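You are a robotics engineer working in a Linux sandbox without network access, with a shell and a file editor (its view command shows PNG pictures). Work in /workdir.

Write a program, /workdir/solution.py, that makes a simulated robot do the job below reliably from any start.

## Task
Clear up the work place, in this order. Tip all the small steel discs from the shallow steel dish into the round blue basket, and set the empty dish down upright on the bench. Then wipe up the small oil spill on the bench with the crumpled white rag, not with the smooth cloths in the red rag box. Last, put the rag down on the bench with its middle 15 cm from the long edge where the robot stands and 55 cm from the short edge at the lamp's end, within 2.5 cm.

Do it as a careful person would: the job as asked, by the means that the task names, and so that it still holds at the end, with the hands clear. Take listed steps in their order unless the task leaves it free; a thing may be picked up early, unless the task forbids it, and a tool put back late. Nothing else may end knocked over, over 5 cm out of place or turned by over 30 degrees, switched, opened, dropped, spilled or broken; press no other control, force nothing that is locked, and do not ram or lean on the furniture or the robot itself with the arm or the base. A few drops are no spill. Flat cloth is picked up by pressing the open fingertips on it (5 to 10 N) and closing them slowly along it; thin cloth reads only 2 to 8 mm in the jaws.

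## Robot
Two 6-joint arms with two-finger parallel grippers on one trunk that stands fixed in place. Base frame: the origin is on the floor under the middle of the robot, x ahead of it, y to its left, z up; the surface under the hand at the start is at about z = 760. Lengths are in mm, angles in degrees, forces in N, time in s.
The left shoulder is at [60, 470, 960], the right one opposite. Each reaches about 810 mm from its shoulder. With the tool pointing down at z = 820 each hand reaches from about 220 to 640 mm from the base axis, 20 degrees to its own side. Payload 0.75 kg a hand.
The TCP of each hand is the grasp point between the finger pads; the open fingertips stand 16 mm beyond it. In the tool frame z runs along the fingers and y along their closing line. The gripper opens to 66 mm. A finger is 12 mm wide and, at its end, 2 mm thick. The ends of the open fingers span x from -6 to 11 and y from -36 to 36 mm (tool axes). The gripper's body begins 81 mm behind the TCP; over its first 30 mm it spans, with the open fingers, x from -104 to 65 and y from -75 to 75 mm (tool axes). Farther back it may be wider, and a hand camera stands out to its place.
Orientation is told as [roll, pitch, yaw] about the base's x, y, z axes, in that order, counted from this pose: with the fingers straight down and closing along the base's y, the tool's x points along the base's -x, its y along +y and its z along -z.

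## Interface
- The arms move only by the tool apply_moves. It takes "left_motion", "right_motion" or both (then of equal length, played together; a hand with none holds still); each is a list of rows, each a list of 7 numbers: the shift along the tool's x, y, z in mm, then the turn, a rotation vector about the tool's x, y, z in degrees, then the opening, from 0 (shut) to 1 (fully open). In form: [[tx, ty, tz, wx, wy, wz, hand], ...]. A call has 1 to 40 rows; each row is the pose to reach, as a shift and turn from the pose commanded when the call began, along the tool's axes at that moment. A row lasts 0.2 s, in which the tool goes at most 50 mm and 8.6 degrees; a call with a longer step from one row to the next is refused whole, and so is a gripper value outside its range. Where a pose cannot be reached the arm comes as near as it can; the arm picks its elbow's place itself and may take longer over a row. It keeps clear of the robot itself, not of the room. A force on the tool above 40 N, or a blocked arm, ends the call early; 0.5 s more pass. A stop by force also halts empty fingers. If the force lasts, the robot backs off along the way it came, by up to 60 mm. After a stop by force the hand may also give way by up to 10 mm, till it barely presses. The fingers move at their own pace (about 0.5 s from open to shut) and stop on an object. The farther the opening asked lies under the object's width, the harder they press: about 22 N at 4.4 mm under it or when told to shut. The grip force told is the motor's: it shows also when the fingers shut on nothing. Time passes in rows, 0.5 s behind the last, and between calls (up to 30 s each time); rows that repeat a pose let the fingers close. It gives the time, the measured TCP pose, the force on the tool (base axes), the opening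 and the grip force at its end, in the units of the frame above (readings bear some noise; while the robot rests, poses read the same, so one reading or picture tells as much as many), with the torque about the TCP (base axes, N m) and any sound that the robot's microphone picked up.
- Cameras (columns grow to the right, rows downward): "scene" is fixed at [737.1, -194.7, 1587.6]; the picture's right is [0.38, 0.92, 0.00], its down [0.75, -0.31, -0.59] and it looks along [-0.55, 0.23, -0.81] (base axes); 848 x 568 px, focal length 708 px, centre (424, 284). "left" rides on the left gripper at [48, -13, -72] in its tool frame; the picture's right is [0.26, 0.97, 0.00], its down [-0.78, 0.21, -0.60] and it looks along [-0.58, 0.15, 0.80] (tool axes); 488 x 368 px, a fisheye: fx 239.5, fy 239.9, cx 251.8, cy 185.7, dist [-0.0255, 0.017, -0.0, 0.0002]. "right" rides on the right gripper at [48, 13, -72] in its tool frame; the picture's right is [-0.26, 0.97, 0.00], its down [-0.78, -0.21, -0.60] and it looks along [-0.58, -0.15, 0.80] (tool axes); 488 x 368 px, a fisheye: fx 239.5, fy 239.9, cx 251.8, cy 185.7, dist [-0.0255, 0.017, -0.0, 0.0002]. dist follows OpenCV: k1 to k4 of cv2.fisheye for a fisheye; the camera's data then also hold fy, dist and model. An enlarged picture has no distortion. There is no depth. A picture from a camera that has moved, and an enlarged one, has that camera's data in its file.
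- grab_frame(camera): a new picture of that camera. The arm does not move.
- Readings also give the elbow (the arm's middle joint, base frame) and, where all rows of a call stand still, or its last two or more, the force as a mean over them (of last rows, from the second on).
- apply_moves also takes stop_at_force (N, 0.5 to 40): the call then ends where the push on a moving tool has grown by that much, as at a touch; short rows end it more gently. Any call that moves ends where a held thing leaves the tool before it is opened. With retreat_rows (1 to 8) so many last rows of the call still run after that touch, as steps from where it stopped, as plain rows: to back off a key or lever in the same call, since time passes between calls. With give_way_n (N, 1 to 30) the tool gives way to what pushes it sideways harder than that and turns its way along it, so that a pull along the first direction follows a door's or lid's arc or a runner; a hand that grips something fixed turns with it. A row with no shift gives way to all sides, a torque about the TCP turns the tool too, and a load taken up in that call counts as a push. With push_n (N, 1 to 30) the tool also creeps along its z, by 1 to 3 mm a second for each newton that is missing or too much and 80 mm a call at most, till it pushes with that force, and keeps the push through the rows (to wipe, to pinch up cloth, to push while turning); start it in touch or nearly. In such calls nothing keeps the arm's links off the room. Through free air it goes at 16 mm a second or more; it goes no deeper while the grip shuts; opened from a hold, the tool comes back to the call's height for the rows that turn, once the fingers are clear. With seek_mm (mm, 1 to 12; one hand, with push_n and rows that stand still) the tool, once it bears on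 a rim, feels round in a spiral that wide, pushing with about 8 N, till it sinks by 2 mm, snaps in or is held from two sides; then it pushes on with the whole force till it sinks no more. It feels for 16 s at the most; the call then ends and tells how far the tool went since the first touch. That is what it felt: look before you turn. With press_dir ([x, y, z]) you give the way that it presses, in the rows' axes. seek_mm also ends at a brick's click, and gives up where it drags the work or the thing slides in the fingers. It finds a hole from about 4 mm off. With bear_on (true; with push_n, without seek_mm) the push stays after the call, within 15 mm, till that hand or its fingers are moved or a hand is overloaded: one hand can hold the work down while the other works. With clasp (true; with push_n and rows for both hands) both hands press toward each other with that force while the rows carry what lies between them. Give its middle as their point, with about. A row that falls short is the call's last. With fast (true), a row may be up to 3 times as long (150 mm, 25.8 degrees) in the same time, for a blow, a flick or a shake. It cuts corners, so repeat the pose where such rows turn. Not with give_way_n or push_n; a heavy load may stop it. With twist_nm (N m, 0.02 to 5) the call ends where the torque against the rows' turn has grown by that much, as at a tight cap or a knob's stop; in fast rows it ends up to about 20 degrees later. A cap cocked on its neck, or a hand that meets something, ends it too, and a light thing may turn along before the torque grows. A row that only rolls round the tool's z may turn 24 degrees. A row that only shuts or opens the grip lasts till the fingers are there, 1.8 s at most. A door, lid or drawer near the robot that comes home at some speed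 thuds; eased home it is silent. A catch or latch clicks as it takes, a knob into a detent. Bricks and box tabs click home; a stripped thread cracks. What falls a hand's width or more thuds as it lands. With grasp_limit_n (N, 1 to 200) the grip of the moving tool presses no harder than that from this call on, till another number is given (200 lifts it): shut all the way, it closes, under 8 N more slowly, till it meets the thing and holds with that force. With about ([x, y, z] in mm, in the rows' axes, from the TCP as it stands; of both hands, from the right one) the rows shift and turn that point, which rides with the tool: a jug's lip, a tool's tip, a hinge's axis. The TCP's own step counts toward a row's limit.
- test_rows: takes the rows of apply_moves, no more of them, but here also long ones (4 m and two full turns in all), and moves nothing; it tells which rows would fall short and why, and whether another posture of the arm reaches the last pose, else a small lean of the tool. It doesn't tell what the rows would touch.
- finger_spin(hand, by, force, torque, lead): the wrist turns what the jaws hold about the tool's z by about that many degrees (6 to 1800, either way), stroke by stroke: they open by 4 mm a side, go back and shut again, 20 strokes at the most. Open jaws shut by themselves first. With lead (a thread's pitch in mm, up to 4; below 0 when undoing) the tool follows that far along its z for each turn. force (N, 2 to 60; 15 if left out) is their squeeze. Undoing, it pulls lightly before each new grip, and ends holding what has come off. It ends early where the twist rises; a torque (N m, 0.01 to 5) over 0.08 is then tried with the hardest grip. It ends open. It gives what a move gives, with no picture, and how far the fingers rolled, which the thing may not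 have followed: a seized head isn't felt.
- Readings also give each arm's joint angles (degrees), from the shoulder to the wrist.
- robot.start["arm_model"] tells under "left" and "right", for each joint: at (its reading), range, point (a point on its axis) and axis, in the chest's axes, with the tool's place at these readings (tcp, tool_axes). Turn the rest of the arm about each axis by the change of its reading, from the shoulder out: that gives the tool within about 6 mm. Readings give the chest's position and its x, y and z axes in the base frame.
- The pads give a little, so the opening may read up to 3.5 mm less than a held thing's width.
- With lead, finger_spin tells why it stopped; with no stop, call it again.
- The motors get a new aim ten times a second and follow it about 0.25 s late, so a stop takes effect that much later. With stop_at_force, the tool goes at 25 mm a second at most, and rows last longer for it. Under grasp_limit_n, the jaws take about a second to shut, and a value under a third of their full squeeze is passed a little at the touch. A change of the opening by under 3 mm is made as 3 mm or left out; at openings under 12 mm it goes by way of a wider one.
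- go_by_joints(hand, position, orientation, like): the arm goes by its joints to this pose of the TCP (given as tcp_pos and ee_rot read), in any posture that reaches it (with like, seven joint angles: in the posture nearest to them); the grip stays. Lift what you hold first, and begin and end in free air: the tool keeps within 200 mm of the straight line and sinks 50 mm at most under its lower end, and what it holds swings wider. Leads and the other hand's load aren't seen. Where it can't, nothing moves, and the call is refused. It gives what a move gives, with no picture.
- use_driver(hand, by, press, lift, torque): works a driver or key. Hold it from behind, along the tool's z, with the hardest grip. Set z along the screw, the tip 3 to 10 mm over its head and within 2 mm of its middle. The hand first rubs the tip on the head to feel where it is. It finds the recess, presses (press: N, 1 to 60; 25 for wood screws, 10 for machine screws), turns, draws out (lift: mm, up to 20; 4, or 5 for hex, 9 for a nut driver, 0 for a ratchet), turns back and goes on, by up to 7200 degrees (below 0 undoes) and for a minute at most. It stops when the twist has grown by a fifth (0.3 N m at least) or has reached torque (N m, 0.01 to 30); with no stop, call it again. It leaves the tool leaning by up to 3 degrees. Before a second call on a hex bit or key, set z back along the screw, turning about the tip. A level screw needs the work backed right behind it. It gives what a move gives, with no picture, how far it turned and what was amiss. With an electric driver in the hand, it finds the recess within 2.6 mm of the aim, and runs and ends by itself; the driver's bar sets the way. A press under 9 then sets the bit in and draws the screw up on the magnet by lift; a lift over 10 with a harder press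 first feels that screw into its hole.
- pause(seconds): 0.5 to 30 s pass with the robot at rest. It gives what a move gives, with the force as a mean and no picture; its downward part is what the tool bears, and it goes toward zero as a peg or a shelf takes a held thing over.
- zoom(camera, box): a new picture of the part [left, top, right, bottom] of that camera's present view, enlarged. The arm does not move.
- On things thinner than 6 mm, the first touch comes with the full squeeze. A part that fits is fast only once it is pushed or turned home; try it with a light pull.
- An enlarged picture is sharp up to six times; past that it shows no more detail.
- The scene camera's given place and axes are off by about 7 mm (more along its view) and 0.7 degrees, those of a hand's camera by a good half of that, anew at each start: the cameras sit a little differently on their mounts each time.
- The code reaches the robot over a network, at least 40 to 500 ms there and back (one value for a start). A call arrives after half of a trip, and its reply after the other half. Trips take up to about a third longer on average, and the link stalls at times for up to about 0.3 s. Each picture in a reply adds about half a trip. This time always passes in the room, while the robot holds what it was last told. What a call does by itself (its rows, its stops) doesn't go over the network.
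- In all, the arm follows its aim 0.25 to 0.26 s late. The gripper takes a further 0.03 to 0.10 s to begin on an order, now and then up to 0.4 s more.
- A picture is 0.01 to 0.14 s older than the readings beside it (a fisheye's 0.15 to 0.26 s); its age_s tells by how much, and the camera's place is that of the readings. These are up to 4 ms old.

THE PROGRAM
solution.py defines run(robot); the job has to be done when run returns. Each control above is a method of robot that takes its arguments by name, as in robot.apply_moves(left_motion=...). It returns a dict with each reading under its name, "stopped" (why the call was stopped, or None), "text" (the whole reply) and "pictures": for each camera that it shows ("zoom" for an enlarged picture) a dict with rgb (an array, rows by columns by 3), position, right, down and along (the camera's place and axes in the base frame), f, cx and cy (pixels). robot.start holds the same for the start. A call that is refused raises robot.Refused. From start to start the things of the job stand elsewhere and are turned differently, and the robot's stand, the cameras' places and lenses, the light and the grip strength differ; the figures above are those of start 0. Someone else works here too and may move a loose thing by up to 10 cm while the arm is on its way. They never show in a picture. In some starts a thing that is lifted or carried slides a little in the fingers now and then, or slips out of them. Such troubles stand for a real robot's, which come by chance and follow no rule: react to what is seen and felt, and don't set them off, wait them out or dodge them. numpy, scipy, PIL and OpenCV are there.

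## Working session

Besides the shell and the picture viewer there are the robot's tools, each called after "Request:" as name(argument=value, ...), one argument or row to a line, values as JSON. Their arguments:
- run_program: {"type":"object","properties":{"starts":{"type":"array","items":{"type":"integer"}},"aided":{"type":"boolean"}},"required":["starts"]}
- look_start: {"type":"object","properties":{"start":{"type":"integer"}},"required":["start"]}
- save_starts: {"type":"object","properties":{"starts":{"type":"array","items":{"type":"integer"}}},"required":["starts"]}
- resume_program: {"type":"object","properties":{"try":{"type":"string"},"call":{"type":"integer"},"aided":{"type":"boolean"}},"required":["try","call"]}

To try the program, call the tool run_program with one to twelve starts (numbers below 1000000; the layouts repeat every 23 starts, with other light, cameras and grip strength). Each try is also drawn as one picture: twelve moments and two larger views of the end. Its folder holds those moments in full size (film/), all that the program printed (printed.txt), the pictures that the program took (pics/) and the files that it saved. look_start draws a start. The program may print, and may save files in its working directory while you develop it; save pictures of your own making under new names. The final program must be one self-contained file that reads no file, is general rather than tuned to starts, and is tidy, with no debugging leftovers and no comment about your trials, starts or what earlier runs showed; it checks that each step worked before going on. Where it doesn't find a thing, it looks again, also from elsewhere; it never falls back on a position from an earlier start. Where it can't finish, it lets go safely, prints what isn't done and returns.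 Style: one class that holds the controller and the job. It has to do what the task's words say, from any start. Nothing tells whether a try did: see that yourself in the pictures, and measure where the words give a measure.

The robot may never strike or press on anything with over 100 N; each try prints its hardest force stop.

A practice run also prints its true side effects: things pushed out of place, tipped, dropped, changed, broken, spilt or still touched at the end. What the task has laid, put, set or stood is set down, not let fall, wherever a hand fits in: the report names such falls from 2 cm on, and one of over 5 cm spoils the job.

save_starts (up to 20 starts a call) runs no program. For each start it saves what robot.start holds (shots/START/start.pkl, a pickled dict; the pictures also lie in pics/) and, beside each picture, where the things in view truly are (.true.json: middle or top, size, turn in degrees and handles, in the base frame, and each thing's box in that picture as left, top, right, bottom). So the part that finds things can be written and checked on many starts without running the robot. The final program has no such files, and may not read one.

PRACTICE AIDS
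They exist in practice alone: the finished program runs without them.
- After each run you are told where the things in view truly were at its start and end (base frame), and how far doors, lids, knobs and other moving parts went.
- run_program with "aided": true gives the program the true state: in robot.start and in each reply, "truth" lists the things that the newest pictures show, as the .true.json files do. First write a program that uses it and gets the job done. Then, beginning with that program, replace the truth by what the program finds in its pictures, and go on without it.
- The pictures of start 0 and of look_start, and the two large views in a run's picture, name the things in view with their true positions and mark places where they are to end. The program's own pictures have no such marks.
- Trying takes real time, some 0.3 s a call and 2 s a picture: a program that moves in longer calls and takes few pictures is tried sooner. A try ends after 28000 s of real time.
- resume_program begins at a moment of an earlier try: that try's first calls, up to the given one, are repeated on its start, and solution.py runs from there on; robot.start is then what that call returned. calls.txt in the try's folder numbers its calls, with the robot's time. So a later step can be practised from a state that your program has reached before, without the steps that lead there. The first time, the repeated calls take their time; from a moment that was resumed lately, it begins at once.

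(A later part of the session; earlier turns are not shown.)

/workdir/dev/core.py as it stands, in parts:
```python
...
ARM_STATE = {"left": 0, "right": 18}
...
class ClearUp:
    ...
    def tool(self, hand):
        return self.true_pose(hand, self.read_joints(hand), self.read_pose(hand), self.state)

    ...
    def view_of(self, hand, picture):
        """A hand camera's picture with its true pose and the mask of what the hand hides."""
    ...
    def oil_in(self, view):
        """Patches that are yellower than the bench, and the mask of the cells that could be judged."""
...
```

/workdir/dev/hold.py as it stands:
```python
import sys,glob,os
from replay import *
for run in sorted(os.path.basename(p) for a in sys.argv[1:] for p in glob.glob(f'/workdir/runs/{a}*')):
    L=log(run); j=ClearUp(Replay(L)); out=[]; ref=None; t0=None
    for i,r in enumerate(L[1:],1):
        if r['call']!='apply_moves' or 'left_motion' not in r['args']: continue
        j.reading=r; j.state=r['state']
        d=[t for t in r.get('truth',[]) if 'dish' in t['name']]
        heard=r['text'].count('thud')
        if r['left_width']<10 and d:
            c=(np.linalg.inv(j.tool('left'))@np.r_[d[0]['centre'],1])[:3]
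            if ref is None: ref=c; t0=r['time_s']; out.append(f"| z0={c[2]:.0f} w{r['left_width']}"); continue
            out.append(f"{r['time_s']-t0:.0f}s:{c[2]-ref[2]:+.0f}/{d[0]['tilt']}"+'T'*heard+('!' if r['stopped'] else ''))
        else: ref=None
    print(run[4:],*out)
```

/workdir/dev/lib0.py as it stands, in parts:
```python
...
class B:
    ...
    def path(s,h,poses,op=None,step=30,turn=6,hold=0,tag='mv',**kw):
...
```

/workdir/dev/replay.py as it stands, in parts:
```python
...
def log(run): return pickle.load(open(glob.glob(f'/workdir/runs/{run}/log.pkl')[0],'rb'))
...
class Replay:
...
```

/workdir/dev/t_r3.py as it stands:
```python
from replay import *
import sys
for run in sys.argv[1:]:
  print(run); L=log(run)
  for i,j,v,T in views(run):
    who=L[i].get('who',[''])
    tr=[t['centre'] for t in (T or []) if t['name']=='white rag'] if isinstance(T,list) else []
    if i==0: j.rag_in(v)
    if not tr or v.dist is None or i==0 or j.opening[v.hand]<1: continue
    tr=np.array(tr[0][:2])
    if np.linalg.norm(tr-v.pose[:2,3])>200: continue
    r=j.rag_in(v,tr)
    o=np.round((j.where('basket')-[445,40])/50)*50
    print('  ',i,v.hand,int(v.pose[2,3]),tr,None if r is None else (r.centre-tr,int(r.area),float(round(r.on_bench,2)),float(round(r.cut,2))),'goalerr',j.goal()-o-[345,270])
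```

View /workdir/dev/t.png

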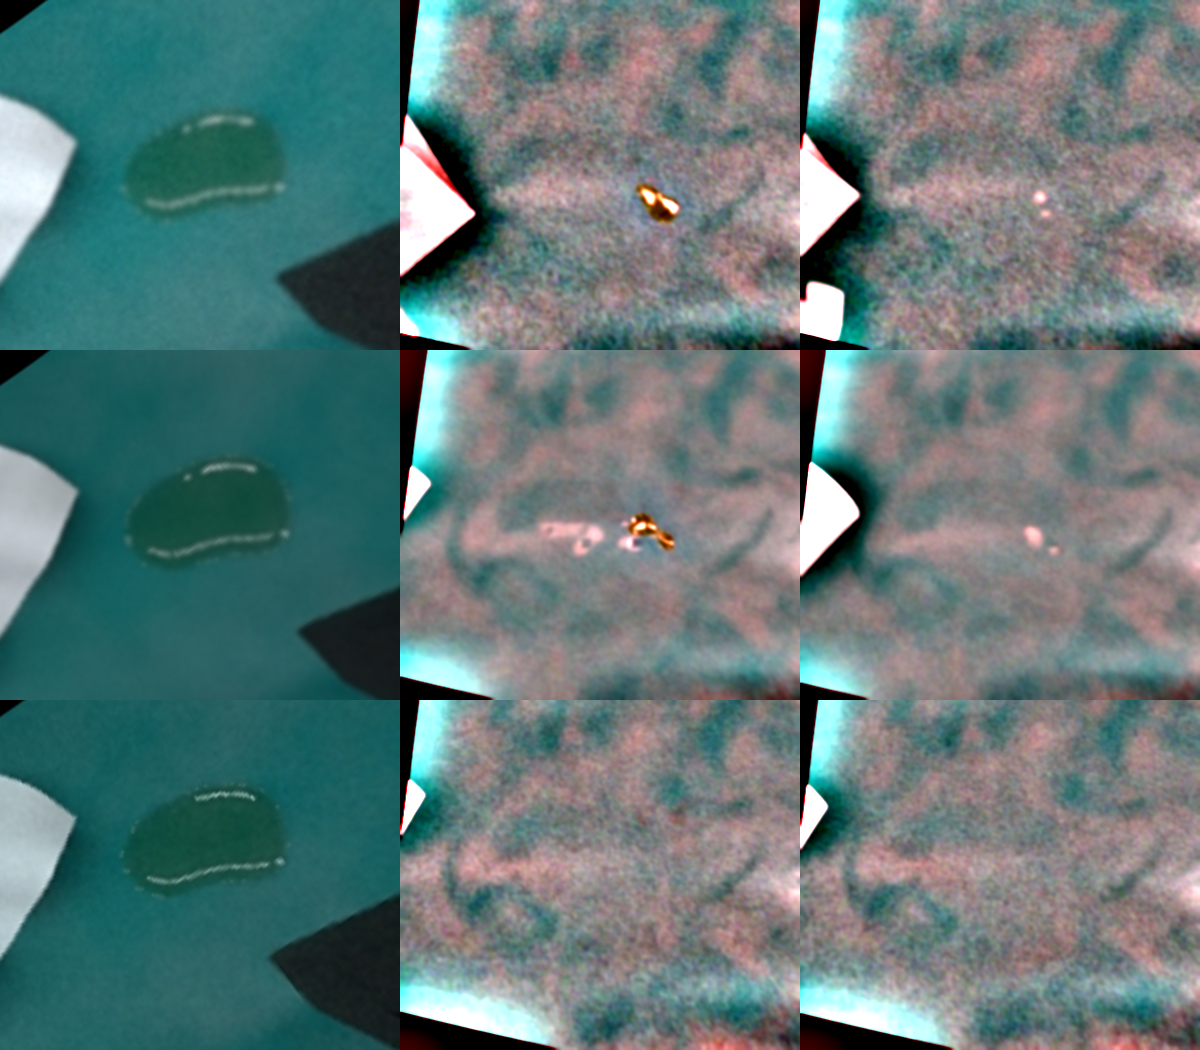

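```bash
cd /workdir/dev && python3 hold.py 018 015 016 017; cat > t_o2.py <<'E'
from replay import *
import sys,os
for d in sorted(glob.glob(f'/workdir/runs/{sys.argv[1]}_start*')):
  run=os.path.basename(d); L=log(run); j=ClearUp(Replay(L)); out=[]
  for i,r in enumerate(L):
    if 'left_tcp_pos' in r: j.reading=r
    if i: j.state=r['state']
    for h in ARM_STATE: j.opening[h]=1 if j.reading[h+'_width']>64 else j.reading[h+'_width']/66
    j.mount_known={'left','right'}
    if r['call']=='zoom':
        v=j.view_of('right',r['pictures']['zoom']); out.append([(p.centre.round().tolist(),int(p.area),float(round(p.cut,2))) for p in j.oil_in(v)[0]])
  print(run,out)
E
python3 t_o2.py 018
```

```text
start23 | z0=26 w3.2 5s:+1/40 9s:-2/116T 16s:+0/3 20s:+1/4 21s:+1/4 | z0=3 w5.0 2s:+112/0 5s:+101/0 7s:+4/0
start25 | z0=29 w2.2 6s:-0/41 10s:-5/117TTT 18s:+9/5 21s:+7/7 24s:+8/6 | z0=59 w2.2 | z0=2 w3.4 2s:+114/0 6s:+103/0 9s:+8/0
start28 | z0=31 w1.9 5s:-0/40 9s:-2/116TTT 15s:-1/4 18s:-2/3 19s:-1/3
start30 | z0=29 w1.9 6s:+0/40 11s:-2/116T 18s:+1/3 22s:+0/4 24s:-1/4 | z0=3 w2.1 2s:+113/0 6s:+102/0 8s:+8/0
start28 | z0=30 w1.9 5s:+4/38 9s:+1/111TT 15s:+12/10 18s:-8/28 20s:-9/29 | z0=113 w0.6 | z0=7 w0.0 2s:+105/0
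start30 | z0=30 w1.9 6s:+8/38 11s:+7/109TT 18s:+8/13 22s:-1/20 24s:-2/20
start28 | z0=30 w1.9 5s:+2/40 9s:-2/116TTT 15s:+4/7 18s:+2/7 20s:+2/7 | z0=3 w0.0 2s:+55/0 3s:+103/0 | z0=-31 w0.0 2s:+57/0 3s:+103/0 | z0=5 w0.0 2s:+57/0 3s:+101/0 | z0=30 w0.0 2s:+97/0 | z0=8 w0.0 2s:+50/0 3s:+95/0 | z0=8 w0.0
start30 | z0=30 w1.9 6s:+4/41 11s:+2/116TTTT 18s:+4/3 22s:+6/3 24s:+6/4 | z0=7 w0.0 2s:+56/0 3s:+102/0 | z0=4 w0.0 2s:+60/0 3s:+107/0 | z0=8 w0.0 2s:+57/0 3s:+104/0 | z0=112 w0.0 1s:+19/0 | z0=4 w0.0 2s:+60/0 3s:+106/0 | z0=9 w0.0 2s:+54/0 3s:+101/0 | z0=119 w0.0 | z0=1 w0.0 2s:+57/0 3s:+105/0
start11 | z0=30 w3.2 6s:-2/37 10s:-4/113TTT 16s:+0/7 20s:+0/5 22s:-0/5 | z0=6 w4.0 2s:+114/0 6s:+101/0 8s:+5/0
start20 | z0=31 w1.9 6s:+8/41 10s:+3/116T 17s:+10/4 22s:+8/9 24s:+8/8 | z0=-0 w1.8 2s:+113/0 6s:+104/0 8s:+10/0
start28 | z0=31 w1.9 2s:+81/0! 3s:+87/0 | z0=31 w1.9 5s:+2/41 9s:+1/117T 15s:+7/3 17s:+5/9 19s:+5/9 | z0=4 w7.0 2s:+111/0 5s:+101/0 7s:+6/0
start31 | z0=31 w1.9 6s:-1/40 10s:-3/116TTT 16s:+1/3 20s:+0/3 22s:+0/4 | z0=3 w4.3 2s:+113/0 5s:+102/0 8s:+6/0
start32 | z0=29 w3.4 5s:+1/40 10s:-0/116TT 15s:+1/3 18s:-1/3 20s:-1/3 | z0=3 w6.2 2s:+114/0 6s:+100/0 8s:+8/0
start33 | z0=31 w3.2 5s:-1/43 9s:-2/118TTT 16s:+0/4 19s:+6/7 21s:+7/6 | z0=-2 w2.5 2s:+112/0 6s:+103/0 8s:+10/0
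start34 | z0=32 w3.4 6s:-3/42 10s:-2/117T 16s:+0/3 20s:+0/3 22s:-1/3 | z0=-2 w4.4 2s:+115/0 5s:+105/0 7s:+10/0 | z0=4 w6.6 2s:+110/0 3s:+109/0 5s:+6/0
start35 | z0=29 w2.6 6s:+2/40 11s:+2/116TTT 18s:+0/4 22s:-0/4 24s:-1/4 | z0=-42 w3.2 2s:+109/0 6s:+139/0 8s:+49/0 | z0=4 w6.1 3s:-0/0 5s:+105/0 6s:+110/0 9s:+8/0
start36 | z0=29 w3.4 6s:+2/41 10s:-1/117TTT 17s:+1/2 22s:-1/2 24s:-1/3 | z0=-2 w2.0 2s:+115/0 5s:+103/0 7s:+7/0
start37 | z0=30 w1.9 5s:-1/39 8s:-6/115T 14s:+2/5 17s:+5/7 18s:+6/6 | z0=4 w2.2 2s:+113/0 5s:+101/0 8s:+4/0
start38 | z0=29 w1.9 5s:-3/40 9s:-4/116TTT 15s:-0/4 18s:+0/4 20s:+1/4 | z0=-1 w6.7 2s:+112/0 5s:+103/0 7s:+13/0
start7 | z0=31 w1.8 7s:+4/39 12s:-0/115TT 19s:+11/6 22s:-4/22 24s:-5/22 | z0=4 w2.9 2s:+111/0 6s:+100/0 8s:+5/0
018_start11 [[([273.0, -23.0], 56, 0.0)], []]
018_start20 [[([267.0, 22.0], 216, 0.0)], []]
018_start28 [[([304.0, -28.0], 136, 0.0)], []]
018_start31 [[], []]
018_start32 [[], []]
018_start33 [[([295.0, -31.0], 112, 0.0)], []]
018_start34 [[([279.0, -14.0], 44, 0.0)], []]
018_start35 [[], []]
018_start36 [[], []]
018_start37 [[], []]
018_start38 [[], []]
018_start7 [[], []]
```

```bash
cd /workdir/dev && cat > hold2.py <<'E'
import sys,glob,os
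from replay import *
for run in sys.argv[1:]:
    L=log(run); j=ClearUp(Replay(L)); print(run)
    for i,r in enumerate(L[1:],1):
        if r['call']!='apply_moves' or 'left_motion' not in r['args'] or not any('dish' in w for w in r['who']): continue
        j.reading=r; j.state=r['state']
        d=[t for t in r.get('truth',[]) if 'dish' in t['name']]
        if d and r['left_width']<50:
            T=j.tool('left'); c=(np.linalg.inv(T)@np.r_[d[0]['centre'],1])[:3]
            print('  ',i,r['who'][0],r['time_s'],'tool',T[:3,3],'dish',d[0]['centre'],'in tool',c,'tilt',d[0]['tilt'],'yaw',d[0]['yaw'],'w',r['left_width'],r['left_gripper_force'],np.round(r['left_contact_force']))
E
python3 hold2.py 016_start28 018_start7 018_start20 018_start31
```

```text
016_start28
   21 grasp_dish 25.2 tool [320.1 284.9 825.7] dish [319.0, 213.0, 772.0] in tool [  0.4 -42.3  79.2] tilt 0 yaw 59.0 w 44.2 0.2 [ 3. -0.  8.]
   24 nudge 28.3 tool [314.7 268.8 788.3] dish [319.0, 213.0, 772.0] in tool [ -4.5 -43.7  38.2] tilt 0 yaw 59.0 w 44.2 0.1 [-9.  6.  6.]
   26 press 31.1 tool [321.2 264.3 785.4] dish [319.0, 213.0, 772.0] in tool [  1.9 -40.9  33.9] tilt 0 yaw 59.0 w 44.2 0.8 [-8.  6. 12.]
   27 set_jaws 32.7 tool [321.5 263.5 783.9] dish [315.0, 214.0, 774.0] in tool [  6.4 -40.7  29.9] tilt 3 yaw 53.0 w 1.9 33.2 [-10.   4.   6.]
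   28 pour 37.5 tool [252.   18.8 917.2] dish [293.0, 1.0, 882.0] in tool [  1.1 -45.6  33.9] tilt 38 yaw 136.0 w 1.9 32.3 [ 3. -3.  5.]
   30 pour 41.5 tool [328.7  86.  943.2] dish [333.0, 40.0, 915.0] in tool [  1.2 -44.4  30.9] tilt 111 yaw 124.0 w 1.9 33.3 [-13.   5.   6.]
   31 pour 47.4 tool [320.8 265.1 800.4] dish [321.0, 210.0, 780.0] in tool [ -0.4 -41.3  41.8] tilt 10 yaw 56.0 w 1.9 33.4 [3. 0. 6.]
   32 set_dish_down 50.4 tool [421.9 483.4 789.5] dish [416.0, 430.0, 791.0] in tool [  5.8 -48.9  21.5] tilt 28 yaw 51.0 w 2.2 32.9 [-12.  -5.   9.]
   33 press 52.2 tool [422.4 483.7 789.4] dish [417.0, 430.0, 792.0] in tool [  5.4 -49.6  20.7] tilt 29 yaw 51.0 w 2.2 33.2 [-8. -2.  8.]
   34 set_jaws 53.9 tool [422.8 484.6 787.2] dish [419.0, 419.0, 772.0] in tool [  3.3 -52.9  41.7] tilt 0 yaw 55.0 w 44.2 0.1 [-10.  -3.   4.]
   35 set_dish_down 56.4 tool [419.9 515.  907.6] dish [419.0, 419.0, 772.0] in tool [ -4.4 -29.9 163.4] tilt 0 yaw 55.0 w 44.2 0.0 [-2. -1. -9.]
018_start7
   21 grasp_dish 33.5 tool [310.6 252.6 824.4] dish [265.0, 200.0, 772.0] in tool [ -5.4 -40.8  76.8] tilt 0 yaw 116.0 w 43.9 0.1 [ 2. -1.  5.]
   24 nudge 37.9 tool [299.8 240.3 791.6] dish [265.0, 200.0, 772.0] in tool [ -4.  -40.2  39.8] tilt 0 yaw 116.0 w 43.9 0.1 [ 3. -0.  4.]
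   25 press 40.1 tool [298.9 240.2 786.1] dish [265.0, 200.0, 772.0] in tool [ -4.7 -41.7  34.6] tilt 0 yaw 116.0 w 43.9 0.1 [1. 0. 6.]
   26 set_jaws 42.3 tool [298.6 239.5 785.9] dish [263.0, 206.0, 774.0] in tool [  1.6 -39.4  31.2] tilt 3 yaw 110.0 w 1.8 32.9 [-4.  2.  4.]
   27 pour 48.9 tool [348.9  21.8 913.5] dish [395.0, 3.0, 877.0] in tool [  2.  -51.   34.7] tilt 39 yaw -112.0 w 1.8 33.5 [-5.  4.  1.]
   29 pour 53.8 tool [426.2  86.1 941.4] dish [436.0, 37.0, 914.0] in tool [  6.8 -47.6  30.7] tilt 115 yaw -5.0 w 1.8 33.1 [-16.   6.   6.]
   30 pour 61.0 tool [297.8 240.1 798.5] dish [262.0, 201.0, 777.0] in tool [ -2.7 -38.9  41.9] tilt 6 yaw 112.0 w 1.8 33.1 [ 3. -3.  5.]
   31 set_dish_down 64.5 tool [458.9 463.  791.1] dish [422.0, 425.0, 787.0] in tool [ -0.6 -45.9  26.7] tilt 22 yaw 114.0 w 2.3 33.0 [-14.  -3.  10.]
   32 press 66.7 tool [459.3 463.3 791.1] dish [422.0, 426.0, 788.0] in tool [  0.1 -46.2  25.7] tilt 22 yaw 114.0 w 2.3 33.5 [-13.  -4.   7.]
   33 set_jaws 69.8 tool [459.1 463.1 791.5] dish [417.0, 420.0, 772.0] in tool [ -0.7 -45.7  43.8] tilt 0 yaw 112.0 w 44.2 0.1 [-2.  0. -0.]
   34 set_dish_down 72.6 tool [475.8 485.1 903.8] dish [417.0, 420.0, 772.0] in tool [ -7.7 -18.  157.1] tilt 0 yaw 112.0 w 44.2 0.0 [-0.  1. -8.]
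018_start20
   21 grasp_dish 29.3 tool [301.6 241.4 824.8] dish [249.0, 193.0, 772.0] in tool [  2.7 -42.5  78. ] tilt 0 yaw 162.0 w 44.0 0.0 [ 2. -2.  6.]
   24 nudge 33.1 tool [290.3 228.5 791.4] dish [249.0, 193.0, 772.0] in tool [  4.3 -41.6  39.9] tilt 0 yaw 162.0 w 44.0 0.0 [ 3. -2.  6.]
   25 press 35.3 tool [289.9 228.4 785.9] dish [249.0, 193.0, 772.0] in tool [  4.1 -43.6  34.7] tilt 0 yaw 162.0 w 43.9 0.0 [ 4. -1.  8.]
   26 set_jaws 37.4 tool [289.  227.7 785.8] dish [251.0, 195.0, 774.0] in tool [  3.9 -40.7  31.2] tilt 3 yaw 162.0 w 1.9 33.2 [-0.  0.  7.]
   27 pour 43.5 tool [354.5  64.5 911.8] dish [393.0, 55.0, 866.0] in tool [-10.8 -44.8  39.3] tilt 41 yaw -63.0 w 1.9 32.8 [-8.  7.  0.]
   29 pour 47.9 tool [431.9 128.3 941.6] dish [428.0, 83.0, 912.0] in tool [ -5.6 -41.7  34.3] tilt 116 yaw -41.0 w 1.9 32.8 [-19.   6.   7.]
   30 pour 54.7 tool [289.6 228.7 798.2] dish [251.0, 191.0, 778.0] in tool [  0.5 -40.5  41. ] tilt 4 yaw 163.0 w 1.9 33.8 [ 3. -2.  5.]
   31 set_dish_down 59.3 tool [471.9 511.7 795.8] dish [429.0, 475.0, 778.0] in tool [  4.6 -43.9  39.5] tilt 9 yaw 162.0 w 1.8 32.9 [ 5.  2. 16.]
   32 press 61.3 tool [471.4 510.9 795.7] dish [429.0, 474.0, 778.0] in tool [  4.4 -43.4  39.6] tilt 8 yaw 162.0 w 1.9 32.7 [6. 2. 7.]
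   33 set_jaws 63.1 tool [469.6 509.7 794.4] dish [428.0, 473.0, 772.0] in tool [  3.5 -40.6  43.8] tilt 0 yaw 163.0 w 43.9 0.0 [1. 0. 3.]
   34 set_dish_down 65.7 tool [483.9 520.3 909.1] dish [428.0, 473.0, 772.0] in tool [  1.3  -0.1 155.4] tilt 0 yaw 163.0 w 43.9 0.1 [-2.  0. -9.]
018_start31
   21 grasp_dish 26.3 tool [316.8 229.8 825. ] dish [286.0, 165.0, 772.0] in tool [ -6.1 -42.5  78.2] tilt 0 yaw 83.0 w 44.0 0.0 [ 4. -1.  6.]
   24 nudge 29.7 tool [306.9 214.1 791.1] dish [286.0, 165.0, 772.0] in tool [ -6.3 -40.1  39.5] tilt 0 yaw 83.0 w 44.0 0.2 [0. 1. 6.]
   25 press 31.6 tool [306.5 213.8 785.9] dish [286.0, 165.0, 772.0] in tool [ -6.7 -41.9  34.6] tilt 0 yaw 83.0 w 44.0 0.0 [1. 2. 5.]
   26 set_jaws 33.5 tool [306.3 212.5 785.7] dish [281.0, 169.0, 775.0] in tool [  0.3 -41.   31.1] tilt 4 yaw 75.0 w 1.9 29.2 [4. 0. 7.]
   27 pour 39.0 tool [351.3  19.1 915.8] dish [399.0, 0.0, 885.0] in tool [  4.8 -51.4  30.5] tilt 40 yaw -177.0 w 1.9 28.9 [ 1. -2.  3.]
   29 pour 43.2 tool [427.8  85.1 941.9] dish [441.0, 37.0, 916.0] in tool [ 10.2 -47.4  28.5] tilt 116 yaw 94.0 w 1.9 28.9 [-18.   6.   6.]
   30 pour 49.8 tool [308.5 213.9 799.4] dish [283.0, 170.0, 788.0] in tool [  0.1 -41.3  31.7] tilt 3 yaw 75.0 w 1.9 29.3 [ 4. -2.  6.]
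   31 set_dish_down 53.2 tool [445.1 478.  787.1] dish [417.0, 435.0, 777.0] in tool [  2.7 -42.   31.2] tilt 3 yaw 75.0 w 1.9 29.0 [-14.  -4.   3.]
   32 press 55.1 tool [445.  478.2 784.4] dish [417.0, 435.0, 774.0] in tool [  2.4 -41.9  31.6] tilt 4 yaw 75.0 w 1.9 29.0 [-10.  -2.   8.]
   33 set_jaws 57.2 tool [444.5 475.6 783.4] dish [417.0, 435.0, 772.0] in tool [  3.3 -38.9  31.9] tilt 0 yaw 75.0 w 42.1 0.0 [-13.  -4.  11.]
   34 set_dish_down 59.7 tool [455.9 502.8 898.3] dish [417.0, 435.0, 772.0] in tool [ -5.4 -13.6 147.8] tilt 0 yaw 75.0 w 44.0 0.0 [-1. -2. -8.]
```

```bash
cd /workdir/dev && cat > moved.py <<'E'
import sys,glob,os
from replay import *
for run in sorted(os.path.basename(p) for a in sys.argv[1:] for p in glob.glob(f'/workdir/runs/{a}*')):
    L=log(run); last={}
    for i,r in enumerate(L):
        for t in r.get('truth') or []:
            n=t['name']
            if n in('steel sample dish','blue basket','white rag'):
                c=np.array(t['centre'])
                if n in last and np.linalg.norm(c-last[n][0])>12 and min(L[k].get(h+'_width',66) for k in range(last[n][1],i+1) for h in ('left','right'))>30: print(run,i,n,last[n][0],c,r['who'])
                last[n]=(c,i)
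E
python3 moved.py 010 014 015 018; python3 t_r3.py 018_start34 018_start35 018_start31 018_start33 018_start36 018_start38 | grep -E "start|left 10"; grep -v "pic#" ../runs/018_start35/log.txt | tail -32 | sed -E 's/read \[[^]]*\]//; s/\[ *[0-9]+\]//; s/  +/ /g' | cut -c1-150
```

```text
018_start34
   99 left 1047 [292.  -1.] (array([-2.8, -9.2]), 6992, 1.0, 0.0) goalerr [ 6.8 -7.6]
   114 left 1039 [347. 288.] (array([  9.8, -14.1]), 5408, 1.0, 0.0) goalerr [ 6.4 -7.2]
   130 left 1040 [347. 277.] (array([10.1, -9.5]), 4132, 1.0, 0.0) goalerr [ 6.2 -7. ]
018_start35
   115 left 1050 [392. -22.] (array([-11. ,   0.8]), 8616, 0.94, 0.06) goalerr [-7.  -0.7]
   130 left 1043 [447. 285.] (array([-12.9,   0.3]), 6232, 1.0, 0.0) goalerr [-7.1 -0.5]
   146 left 1042 [448. 261.] (array([-10.5,   1. ]), 4016, 1.0, 0.0) goalerr [-7.1 -0.5]
018_start31
   99 left 1054 [296.  -7.] (array([-10.3,  -6.2]), 8044, 1.0, 0.0) goalerr [-3.2 -3.1]
   114 left 1049 [352. 282.] (array([-7.1, -6.5]), 6476, 1.0, 0.0) goalerr [-3.5 -2.8]
018_start33
   105 left 1048 [278.  -5.] (array([-7.5, -0.4]), 5824, 1.0, 0.0) goalerr [-1.9  6.7]
   120 left 1043 [344. 282.] (array([ 3.5, -4.4]), 4500, 1.0, 0.0) goalerr [-2.2  6.8]
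018_start36
   102 left 1051 [293. -11.] (array([-11.6,  -6.8]), 7192, 0.87, 0.0) goalerr [-9.1  1.5]
   117 left 1044 [342. 284.] (array([-8.1, -4.3]), 7368, 1.0, 0.0) goalerr [-9.   1.6]
018_start38
   99 left 1048 [342.  -3.] (array([-9.6, -7.3]), 7200, 1.0, 0.0) goalerr [-1.7 -0.9]
   114 left 1039 [399. 283.] (array([-8.8,  7. ]), 3588, 0.75, 0.0) goalerr [-1.7 -0.3]
#104 229.8 oil_left<wipe_up r true [ 404.1 -160.8 871.6] F [16. 14. -3.] w 1.9 20.9 
#108 235.5 lay_rag<wipe_up r true [376.2 -6.5 878.9] F [-13. -21. 0.] w 1.9 21.1 
#109 238.0 lay_rag<wipe_up r true [377.7 -2.3 780. ] F [3. 4. 6.] w 1.9 20.8 
#110 240.3 set_jaws<lay_rag r true [379. -3.1 779.6] F [ -6. -10. 6.] w 65.6 0.1 
#111 242.3 nudge<rise r true [373.4 -9.3 860.4] F [-1. -1. -8.] w 65.9 0.0 
#112 244.5 travel<park r true [ 303.1 -327.3 1043. ] F [12. 6. 4.] w 65.9 0.0 
#113 246.8 travel<look_down_on l true [346.3 26.2 972.3] F [-13. 21. -8.] w 65.9 0.1 
#116 251.0 pinch_rag<put_rag_away l true [376.7 -16.6 823. ] F [ 2. -3. 4.] w 65.9 0.2 
#119 255.0 pinch_rag<put_rag_away l true [377.4 -18.4 781.8] F [ 3. -3. 5.] w 65.9 0.1 
#120 257.1 press<pinch_rag l true [378.7 -20. 777.3] F [ 1. -2. 13.] w 65.9 0.1 
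#121 267.4 press<close_along_bench l true [377.7 -22.3 776.7] F [-2. -0. 12.] w 3.2 5.0 
#122 269.7 nudge<pinch_rag l true [375.5 -15.4 862.7] F [-1. 1. -8.] w 2.2 3.0 
#123 273.2 lay_rag<put_rag_away l true [435.2 268.1 868.9] F [15. -9. -3.] w 2.2 2.5 
#124 275.7 lay_rag<put_rag_away l true [435.9 268.5 778.9] F [ 3. -2. 6.] w 2.2 2.7 
#125 278.0 set_jaws<lay_rag l true [433.9 269.2 776.1] F [-7. 4. 4.] w 65.6 0.0 
#126 280.0 nudge<rise l true [431.6 270.5 866. ] F [-1. 1. -8.] w 65.9 0.1 
#127 281.1 travel<park r true [ 300. -329.4 1043.1] F [4. 1. 1.] w 65.9 0.1 
#128 282.4 travel<look_down_on l true [396.2 274. 965.5] F [11. -5. -1.] w 65.9 0.0 
#131 286.9 pinch_rag<put_rag_away l true [432.5 285.9 828.1] F [ 3. -2. 5.] w 65.9 0.0 
#134 290.9 pinch_rag<put_rag_away l true [432.7 285.9 785.2] F [ 3. -2. 5.] w 65.9 0.1 
#135 293.0 press<pinch_rag l true [433.9 285.9 773.8] F [-2. 0. 16.] w 65.6 0.0 
#136 297.0 press<close_along_bench l true [438.1 293.3 774.5] F [-0. 0. 3.] w 6.1 0.4 stopped in row 11 (left hand): the held thing left the tool; the
#137 299.8 press<close_along_bench l true [440.1 293. 774.2] F [-7. 4. 11.] w 2.9 21.1 
#138 302.0 nudge<pinch_rag l true [435.5 294.5 880.3] F [-1. 2. -9.] w 2.9 21.0 
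#139 303.2 lay_rag<put_rag_away l true [436. 272.9 885.8] F [-12. 7. 0.] w 2.9 21.1 
#140 305.6 lay_rag<put_rag_away l true [440.9 268.1 784.5] F [ 3. -3. 5.] w 2.9 21.0 
#141 307.5 set_jaws<lay_rag l true [439.9 269.5 781.8] F [-8. 4. 3.] w 65.6 0.1 
#142 309.4 nudge<rise l true [434.5 271.9 872.9] F [-0. 1. -8.] w 65.6 0.1 
#143 310.6 travel<park r true [ 299.8 -329.9 1043.8] F [-1. 1. -4.] w 65.9 0.1 
#144 311.9 travel<look_down_on l true [394.8 275.1 963.8] F [ 4. -2. -6.] w 65.6 0.0 
#147 315.9 travel<park l true [ 303. 327.4 1043.3] F [10. -6. 3.] w 65.6 0.0 
#148 317.0 travel<park r true [ 299.9 -330.2 1044.3] F [ 1. 2. -3.] w 65.9 0.1 
```

```bash
cd /workdir && wc -l dev/core.py && sed -n 1,420p dev/core.py
```

```text
1170 dev/core.py
"""Clear up the work place: tip the discs into the basket, wipe up the oil, lay the rag down.

The arms' readings are off by some degrees, so every picture also refines a filter that holds
the joint offsets, the camera mounts and the places of the bench's edges, the basket and the
dish. All poses below are true poses in that map; they become commands only when an arm moves.
Lengths are in mm, angles in degrees.
"""
from contextlib import suppress
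from types import SimpleNamespace

import cv2
import numpy as np
from scipy.ndimage import map_coordinates
from scipy.spatial.transform import Rotation

UP = np.array([0.0, 0.0, 1.0])
FINGERS_DOWN = np.diag([-1.0, 1.0, -1.0])
FULL_OPENING = 66.0
TIP_LENGTH = 16.0                       # fingertips beyond the TCP
TIP_CORNER = np.array([7.3, 34.0, 16.0])  # corner of an open fingertip, as the hand camera sees it
JOINTS = [0, 1, 3, 4, 5, 6]             # the readings that belong to real joints

BENCH_Z = 760.0
RIMS = {"dish": (55.0, BENCH_Z + 23.0), "basket": (82.0, BENCH_Z + 62.0)}  # radius, height
FLAT_Z, CLUTTER_Z = BENCH_Z + 20.0, BENCH_Z + 70.0   # tops of cloth and paper, and of the other things
PLATFORM_X, PLATFORM_Z = 200.0, 848.0     # front and top of the robot's own platform
GOAL = (145.0, 545.0)                     # the rag's place, counted from where the bench's green ends
LARGEST_RAG = 24000.0                     # square millimetres
CELL = 2.0
CELLS = np.dstack(np.mgrid[100:800:CELL, -600:800:CELL])

# Outlines of the hand (body, bracket, camera, wrist), its open fingers and the dish, in their own axes.
HAND = np.array([[x, y, z] for xs, ys, zs in (((-35, 35), (-75, 0, 75), (-81,)),
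                                              ((-104, -70), (-25, 25), (-81, -111)),
                                              ((50, 78), (-35, 10), (-60, -95)),
                                              ((-40, 40), (-40, 40), (-205,)))
                 for x in xs for y in ys for z in zs], float)
FINGERS = np.array([[x, y, z] for xs, ys, z in (((-18, 33), (-68, 68), -42), ((0,), (-50, 50), -12))
                    for x in xs for y in ys], float)
DISH = np.array([[radius * np.cos(angle), radius * np.sin(angle), z]
                 for angle in np.radians(range(0, 360, 30)) for radius, z in ((45, 0), (55, 23))])
DISH_FLARE = 25.0
DISH_OPENING = 44.0
DISC_RADIUS = 10.0
DISC_OPENING = 36.0

# Layout of the filter's state. Each arm has joint offsets, a camera mount error and some play.
ARM_STATE = {"left": 0, "right": 18}
OFFSETS, MOUNT, PLAY = np.arange(6), np.arange(6, 12), np.arange(12, 18)
MAP_STATE = {"long": [36], "short": [37], "basket": [39, 40], "dish": [41, 42]}
SKEW = 38
PLAY_SPREAD = np.array([2.0, 2.0, 2.5, 0.3, 0.3, 0.2])
ARM_SPREAD = np.r_[1.2, 2.0, 2.5, 2.5, 3.5, 3.5, 3.5, 3.5, 5.0, 0.3, 0.3, 0.3, PLAY_SPREAD]
UNKNOWN = 300.0


def turn(degrees):
    """Rotation matrix of a rotation vector."""
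    return cv2.Rodrigues(np.radians(np.asarray(degrees, float)))[0]


def turn_of(axes):
    """Rotation vector of a rotation matrix."""
    return Rotation.from_matrix(axes).as_rotvec(degrees=True)


def frame(axes, origin):
    pose = np.eye(4)
    pose[:3, :3], pose[:3, 3] = axes, origin
    return pose


def place(pose, points):
    """Points given in the frame `pose`, told in the base frame."""
    return np.asarray(points, float) @ pose[:3, :3].T + pose[:3, 3]


def shifted(pose, by):
    return frame(pose[:3, :3], pose[:3, 3] + by)


def unit(vectors):
    return vectors / (np.linalg.norm(vectors, axis=-1, keepdims=True) + 1e-12)


def heading(degrees):
    return np.array([np.cos(np.radians(degrees)), np.sin(np.radians(degrees)), 0.0])


def ring(centre, radii, z):
    """Points on level circles, ten degrees apart."""
    return np.array([np.r_[centre, z] + radius * heading(angle) for radius in radii for angle in range(0, 360, 10)])


def tool_at(xy, z, yaw=0.0, pitch=0.0):
    """Pose of a tool that points down, leant back by `pitch` and then turned by `yaw`."""
    return frame(turn(UP * yaw) @ turn([0, pitch, 0]) @ FINGERS_DOWN, [xy[0], xy[1], z])


def between(first, last, step, step_turn):
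    """Evenly spaced poses that lead from `first` to `last`."""
    way, swing = last[:3, 3] - first[:3, 3], turn_of(last[:3, :3] @ first[:3, :3].T)
    count = int(np.ceil(max(np.linalg.norm(way) / step, np.linalg.norm(swing) / step_turn, 1)))
    return [frame(turn(swing * t) @ first[:3, :3], first[:3, 3] + way * t)
            for t in np.arange(1, count + 1) / count]


def dish_grip():
    """Pose of the tool, in the dish's axes, with its jaws flat on the flared wall."""
    axes = turn([0, DISH_FLARE, 0]) @ turn(UP * -90) @ FINGERS_DOWN
    height = DISH_OPENING / 2 * np.sin(np.radians(DISH_FLARE))
    return frame(axes, [48.5, 0, height] - TIP_LENGTH * axes[:, 2])


def dish_at(xy, side, lift=0.0):
    """Pose of the upright dish whose gripped side faces the heading `side`."""
    return frame(turn(UP * side), [xy[0], xy[1], BENCH_Z + lift])


def lens_angle(angle, dist):
    square = angle * angle
    return angle * (1 + square * (dist[0] + square * (dist[1] + square * (dist[2] + square * dist[3]))))


def project(view, points):
    """Pixels at which a picture shows these points."""
    local = (np.asarray(points, float) - view.pose[:3, 3]) @ view.pose[:3, :3]
    if view.dist is None:
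        flat = local[..., :2] / np.maximum(local[..., 2:], 1e-3)
    else:
        aside = np.linalg.norm(local[..., :2], axis=-1, keepdims=True) + 1e-9
        flat = local[..., :2] / aside * lens_angle(np.arctan2(aside, local[..., 2:]), view.dist)
    return flat * view.focal + view.centre


def sight_lines(view, pixels):
    """Directions of these pixels in the camera's own axes."""
    flat = (np.asarray(pixels, float) - view.centre) / view.focal
    if view.dist is None:
        return unit(np.concatenate([flat, np.ones_like(flat[..., :1])], -1))
    bent = np.linalg.norm(flat, axis=-1, keepdims=True) + 1e-9
    angle = bent
    for _ in range(4):
        angle = angle * bent / lens_angle(angle, view.dist)
    return np.concatenate([flat / bent * np.sin(angle), np.cos(angle)], -1)


def on_level(camera, lines, z):
    """Where sight lines meet the level z; those that pass over it land far away."""
    rays = lines @ camera[:3, :3].T
    return camera[:2, 3] + rays[..., :2] * (camera[2, 3] - z) / np.maximum(-rays[..., 2:], 1e-3)


def edge_points(view, channel, z, least):
    """Sub-pixel edges of a channel, laid on the level z, with the direction in which it rises."""
    smooth = cv2.GaussianBlur(channel, (0, 0), 1.0)
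    slope = np.dstack([cv2.Sobel(smooth, -1, 1, 0), cv2.Sobel(smooth, -1, 0, 1)]) / 8
    size = np.linalg.norm(slope, axis=2)
    rows, cols = np.nonzero((size > least) & ~view.hidden)
    pixels, across, here = np.c_[cols, rows], unit(slope[rows, cols]), size[rows, cols]
    back, ahead = (map_coordinates(size, (pixels + s * across).T[::-1], order=1) for s in (-1, 1))
    peak = (here >= back) & (here > ahead)
    offset = 0.5 * (back - ahead)[peak] / (back - 2 * here + ahead)[peak]
    across = across[peak]
    pixels = pixels[peak] + 0.5 + offset[:, None] * across
    lines = sight_lines(view, pixels)
    points = on_level(view.pose, lines, z)
    step, along = (on_level(view.pose, sight_lines(view, pixels + d), z) - points
                   for d in (across, across[:, ::-1] * [-1, 1]))
    normals = unit(along[:, ::-1] * [-1, 1])
    grain = np.sum(step * normals, 1)
    steep = lines @ view.pose[2, :3] < -0.35
    return SimpleNamespace(lines=lines[steep], points=points[steep], grain=np.abs(grain)[steep],
                           normals=(normals * np.sign(grain)[:, None])[steep], z=z)


def some_of(edges, chosen, most=30):
    index = np.flatnonzero(chosen)
    index = index[np.argsort(np.arctan2(*(edges.points[index] - edges.points[index].mean(0) + 1e-3).T))]
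    index = index[np.linspace(0, len(index) - 1, min(most, len(index))).astype(int)]
    return SimpleNamespace(lines=edges.lines[index], points=edges.points[index],
                           grain=edges.grain[index], z=edges.z)


def circles(edges, radius):
    """Circles of about this radius whose edges rise inward: (share of the round seen, centre, edges)."""
    votes = edges.points + radius * edges.normals
    counts, xs, ys = np.histogram2d(*votes.T, bins=[np.arange(100, 900, 4), np.arange(-700, 900, 4)],
                                    weights=np.minimum(edges.grain, 3))
    counts = cv2.GaussianBlur(counts, (0, 0), 1.2)
    found = []
    for _ in range(5):
        row, col = np.unravel_index(counts.argmax(), counts.shape)
        cv2.circle(counts, (int(col), int(row)), 10, 0, -1)
        centre, size = np.array([xs[row], ys[col]]) + 2.0, radius
        for gate in (9, 6, 4, 2.5, 2, 2):
            inward = unit(centre - edges.points)
            off = np.linalg.norm(centre - edges.points, axis=1) - size
            on = (np.abs(off) < gate) & (np.sum(inward * edges.normals, 1) > 0.96)
            system = np.r_[np.c_[-inward[on], np.ones(on.sum())], np.eye(3) * 0.3]
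            change = np.linalg.lstsq(system, np.r_[off[on], 0, 0, 0.3 * (radius - size)], rcond=None)[0]
            centre, size = centre + change[:2], size + change[2]
        sectors, members = np.unique(np.degrees(np.arctan2(*inward[on].T)) // 10, return_counts=True)
        share = np.sum(members * np.median(edges.grain[on]) > 0.08 * radius) / 36 if on.any() else 0
        if share > 0.3 and abs(size / radius - 1) < 0.08:
            found.append((share, centre, some_of(edges, on)))
    return sorted(found, key=lambda circle: -circle[0])


def border(edges, inward, top):
    """The straight edge that has all of the bench's `top` on its side `inward` (an angle), or None."""
    facing = edges.normals @ heading(inward)[:2] > 0.95
    best, most = None, 30
    for angle in inward + np.arange(-9, 9.1, 0.5):
        normal = heading(angle)[:2]
        depth = edges.points @ normal
        near = facing & (np.abs(depth - np.percentile(top @ normal, 0.1)) < 20)
        for level in np.unique(np.round(depth[near] / 2) * 2):
            on = near & (np.abs(depth - level) < 1 + 0.5 * edges.grain)
            if on.sum() > most and np.ptp(edges.points[on] @ heading(angle + 90)[:2]) > 120:
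                best, most = on, on.sum()
    return None if best is None else some_of(edges, best)


def colours(rgb):
    """Masks of the bench's green, the basket's blue and of white or grey."""
    red, green, blue = cv2.GaussianBlur(rgb.astype(np.float32), (0, 0), 0.8).transpose(2, 0, 1)
    return SimpleNamespace(
        bench=(green - red > 0.2 * green + 8) & (np.abs(blue - green) < 0.45 * (green - red)),
        blue=(blue - green > 0.17 * blue + 5) & (blue - red > 0.3 * blue),
        white=(red > 80) & (np.abs(green - red) < 0.19 * green) & (np.abs(blue - green) < 0.2 * green))


def cell_of(points):
    """Row and column of the map's cell at each point."""
    cells = ((np.asarray(points)[..., :2] - CELLS[0, 0]) / CELL).astype(int)
    return tuple(cells.clip(0, np.array(CELLS.shape[:2]) - 1).T)


def disc(radius):
    """A round kernel on the map's cells."""
    size = 2 * round(radius / CELL) + 1
    return cv2.getStructuringElement(cv2.MORPH_ELLIPSE, (size, size))


def grown(mask, by):
    return cv2.dilate(mask.astype(np.uint8), disc(by)) > 0


def opened(mask, by):
    return cv2.morphologyEx(mask.astype(np.uint8), cv2.MORPH_OPEN, disc(by)) > 0


def closed(mask, by):
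    return cv2.morphologyEx(mask.astype(np.uint8), cv2.MORPH_CLOSE, disc(by)) > 0


def depth_in(mask):
    """For each cell, the distance to the nearest cell outside the mask."""
    return cv2.distanceTransform(mask.astype(np.uint8), cv2.DIST_L2, 5) * CELL


def patches(mask, cores, reach, bench, shown):
    """Share a mask out among the cores within `reach`, and tell what borders on each part."""
    if not cores.any():
        return
    apart, nearest = cv2.distanceTransformWithLabels((~cores).astype(np.uint8), cv2.DIST_L2, 5)
    for label in np.unique(nearest):
        cells = mask & (nearest == label) & (apart * CELL <= reach)
        if cells.any():
            fringe = grown(cells, 8) & ~grown(cells, 4)
            yield SimpleNamespace(points=CELLS[cells], centre=CELLS[cells].mean(0), area=cells.sum() * CELL ** 2,
                                  on_bench=(bench & shown)[fringe].mean(), cut=1 - shown[fringe].mean())


def outermost_disc(points):
    """The middle of the disc that lies most by itself among these cells."""
    apart = np.linalg.norm(points[:, None] - points, axis=2)
    return points[np.argmax(np.sum((apart < DISC_RADIUS) - 0.2 * (apart < 2 * DISC_RADIUS), axis=1))]


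class ClearUp:
    def __init__(self, robot):
        self.robot = robot
        self.reading = robot.start
        self.model = robot.start["arm_model"]
        self.chest = np.array(robot.start["chest position"], float)
        self.aim = {hand: self.read_pose(hand) for hand in ARM_STATE}
        self.opening = {hand: 1.0 for hand in ARM_STATE}
        self.last_look = dict(self.aim)
        self.mount_known = set()
        self.mapped = set()
        self.tops = np.full(CELLS.shape[:2], CLUTTER_Z)
        self.holding = {hand: None for hand in ARM_STATE}
        self.paper = np.zeros(CELLS.shape[:2], bool)
        self.trail = []
        self.undone = set()
        self.spill = self.rag = None
        self.passes = 0
        self.rag_laid = False
        self.state = np.zeros(43)
        self.cover = np.diag(np.r_[ARM_SPREAD, ARM_SPREAD, UNKNOWN, UNKNOWN, 3.0, [UNKNOWN] * 4] ** 2)
        for hand in ARM_STATE:
            self.assume_small_tip_error(hand)

    # Kinematics

    def read_pose(self, hand):
        axes = Rotation.from_euler("xyz", self.reading[hand + "_ee_rot"], degrees=True).as_matrix()
        return frame(axes @ FINGERS_DOWN, self.reading[hand + "_tcp_pos"])

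    def read_joints(self, hand):
        return np.array(self.reading[hand + "_joint angles"], float)[JOINTS]

    def forward(self, hand, joints):
        """The tool's pose at these joint angles, and its change for a degree of each joint."""
        model, pose = self.model[hand], frame(np.eye(3), self.chest)
        axes, points = [], []
        for index, angle in zip(JOINTS, joints):
            axis, point = unit(np.array(model["axis"][index])), np.array(model["point"][index])
            axes.append(pose[:3, :3] @ axis)
            points.append(place(pose, point))
            swing = turn(axis * (angle - model["at"][index]))
            pose = pose @ frame(swing, point - swing @ point)
        pose = pose @ frame(turn(turn_of(np.transpose(model["tool_axes"]))), model["tcp"])
        return pose, np.c_[np.radians(np.cross(axes, pose[:3, 3] - np.array(points))), axes].T

    def inverse(self, hand, target, joints=None):
        """Joint angles near `joints` (or with the elbow up) that reach a pose, or None."""
        if joints is None:
            reach = target[:3, 3] - self.shoulder(hand)
            side = -1 if hand == "left" else 1
            waist = side * np.degrees(np.arctan2(reach[1], reach[0]))
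            yaw = np.degrees(np.arctan2(-target[0, 1], target[1, 1]))
            joints = np.array([waist, 15, 95, 0, 70, (waist - side * yaw + 180) % 360 - 180])
        for _ in range(40):
            pose, jacobian = self.forward(hand, joints)
            miss = np.r_[target[:3, 3] - pose[:3, 3], turn_of(target[:3, :3] @ pose[:3, :3].T)]
            if np.abs(miss).max() < 0.1:
                low, high = np.array(self.model[hand]["range"])[JOINTS].T
                return joints if np.all((joints > low + 6) & (joints < high - 6)) and joints[2] > 22 else None
            change = np.linalg.solve(jacobian.T @ jacobian + 0.002 * np.eye(6), jacobian.T @ miss)
            joints = joints + change * min(1, 20 / np.abs(change).max())
        return None

    def shoulder(self, hand):
        return self.chest + self.model[hand]["point"][1]

    def true_pose(self, hand, joints, read, state):
        """Where the tool truly is when it reads `read` at these joint angles."""
        arm = state[ARM_STATE[hand]:]
        pose = self.forward(hand, joints + arm[OFFSETS])[0] @ np.linalg.inv(self.forward(hand, joints)[0]) @ read
        return frame(turn(arm[PLAY][3:]) @ pose[:3, :3], pose[:3, 3] + arm[PLAY][:3])

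    def tool(self, hand):
        return self.true_pose(hand, self.read_joints(hand), self.read_pose(hand), self.state)

    def joints_for(self, hand, pose, near=None):
        """The joint readings at which the tool truly has this pose, or None."""
        arm = self.state[ARM_STATE[hand]:]
        bare = frame(turn(-arm[PLAY][3:]) @ pose[:3, :3], pose[:3, 3] - arm[PLAY][:3])
        joints = self.inverse(hand, bare, None if near is None else near + arm[OFFSETS])
        return None if joints is None else joints - arm[OFFSETS]

    def at_ease(self, hand, pose):
        """Whether a pose is in reach with the wrist neither straight nor wound up."""
        joints = self.joints_for(hand, pose)
        return joints is not None and joints[4] > 28 and abs(joints[5]) < 155

    def joint_path(self, hand, poses, near):
        """Joint readings along a row of close poses, or None where the arm cannot follow smoothly."""
        path = []
        for pose in poses:
            joints = self.joints_for(hand, pose, near)
            if joints is None or (path and np.abs(joints - near).max() > 25):
                return None
            path.append(joints)
            near = joints
        return path

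    # The filter

    def assume_small_tip_error(self, hand):
        """The joints' offsets turn the tool by degrees but shift it by only some millimetres."""
        side = 1 if hand == "left" else -1
        jacobian = self.forward(hand, self.inverse(hand, tool_at((380, 150 * side), BENCH_Z + 150)))[1]
        index = ARM_STATE[hand] + OFFSETS
        self.fuse(lambda state: jacobian[:3] @ state[index] / 7.0, index)

    def fuse(self, misfit, index, gate=np.inf):
        """Update the state by a misfit (in standard deviations) unless it surprises by over `gate`."""
        state, cover = self.state.copy(), self.cover
        for _ in range(3):
            miss, jacobian = misfit(state), np.zeros((len(misfit(state)), len(state)))
            for i in index:
                jacobian[:, i] = (misfit(state + 0.01 * np.eye(len(state))[i]) - miss) / 0.01
            news = jacobian @ (state - self.state) - miss
            spread = jacobian @ cover @ jacobian.T + np.eye(len(miss))
            gain = np.linalg.solve(spread, jacobian @ cover).T
            state = self.state + gain @ news
        if news @ np.linalg.solve(spread, news) > gate:
            return False
        cover = cover - gain @ spread @ gain.T
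        self.state, self.cover = state, (cover + cover.T) / 2
        return True

    def relocate(self, name, position):
        """Start a thing's place in the map afresh."""
        index = MAP_STATE[name]
        self.cover[index, :] = self.cover[:, index] = 0
        self.cover[index, index] = UNKNOWN ** 2
        self.state[index] = position

    def where(self, name):
        return self.state[MAP_STATE[name]].copy()

    def inside(self, name, points, state=None):
        """How far points lie inside an edge of the bench or a rim."""
        state = self.state if state is None else state
        if name in RIMS:
```

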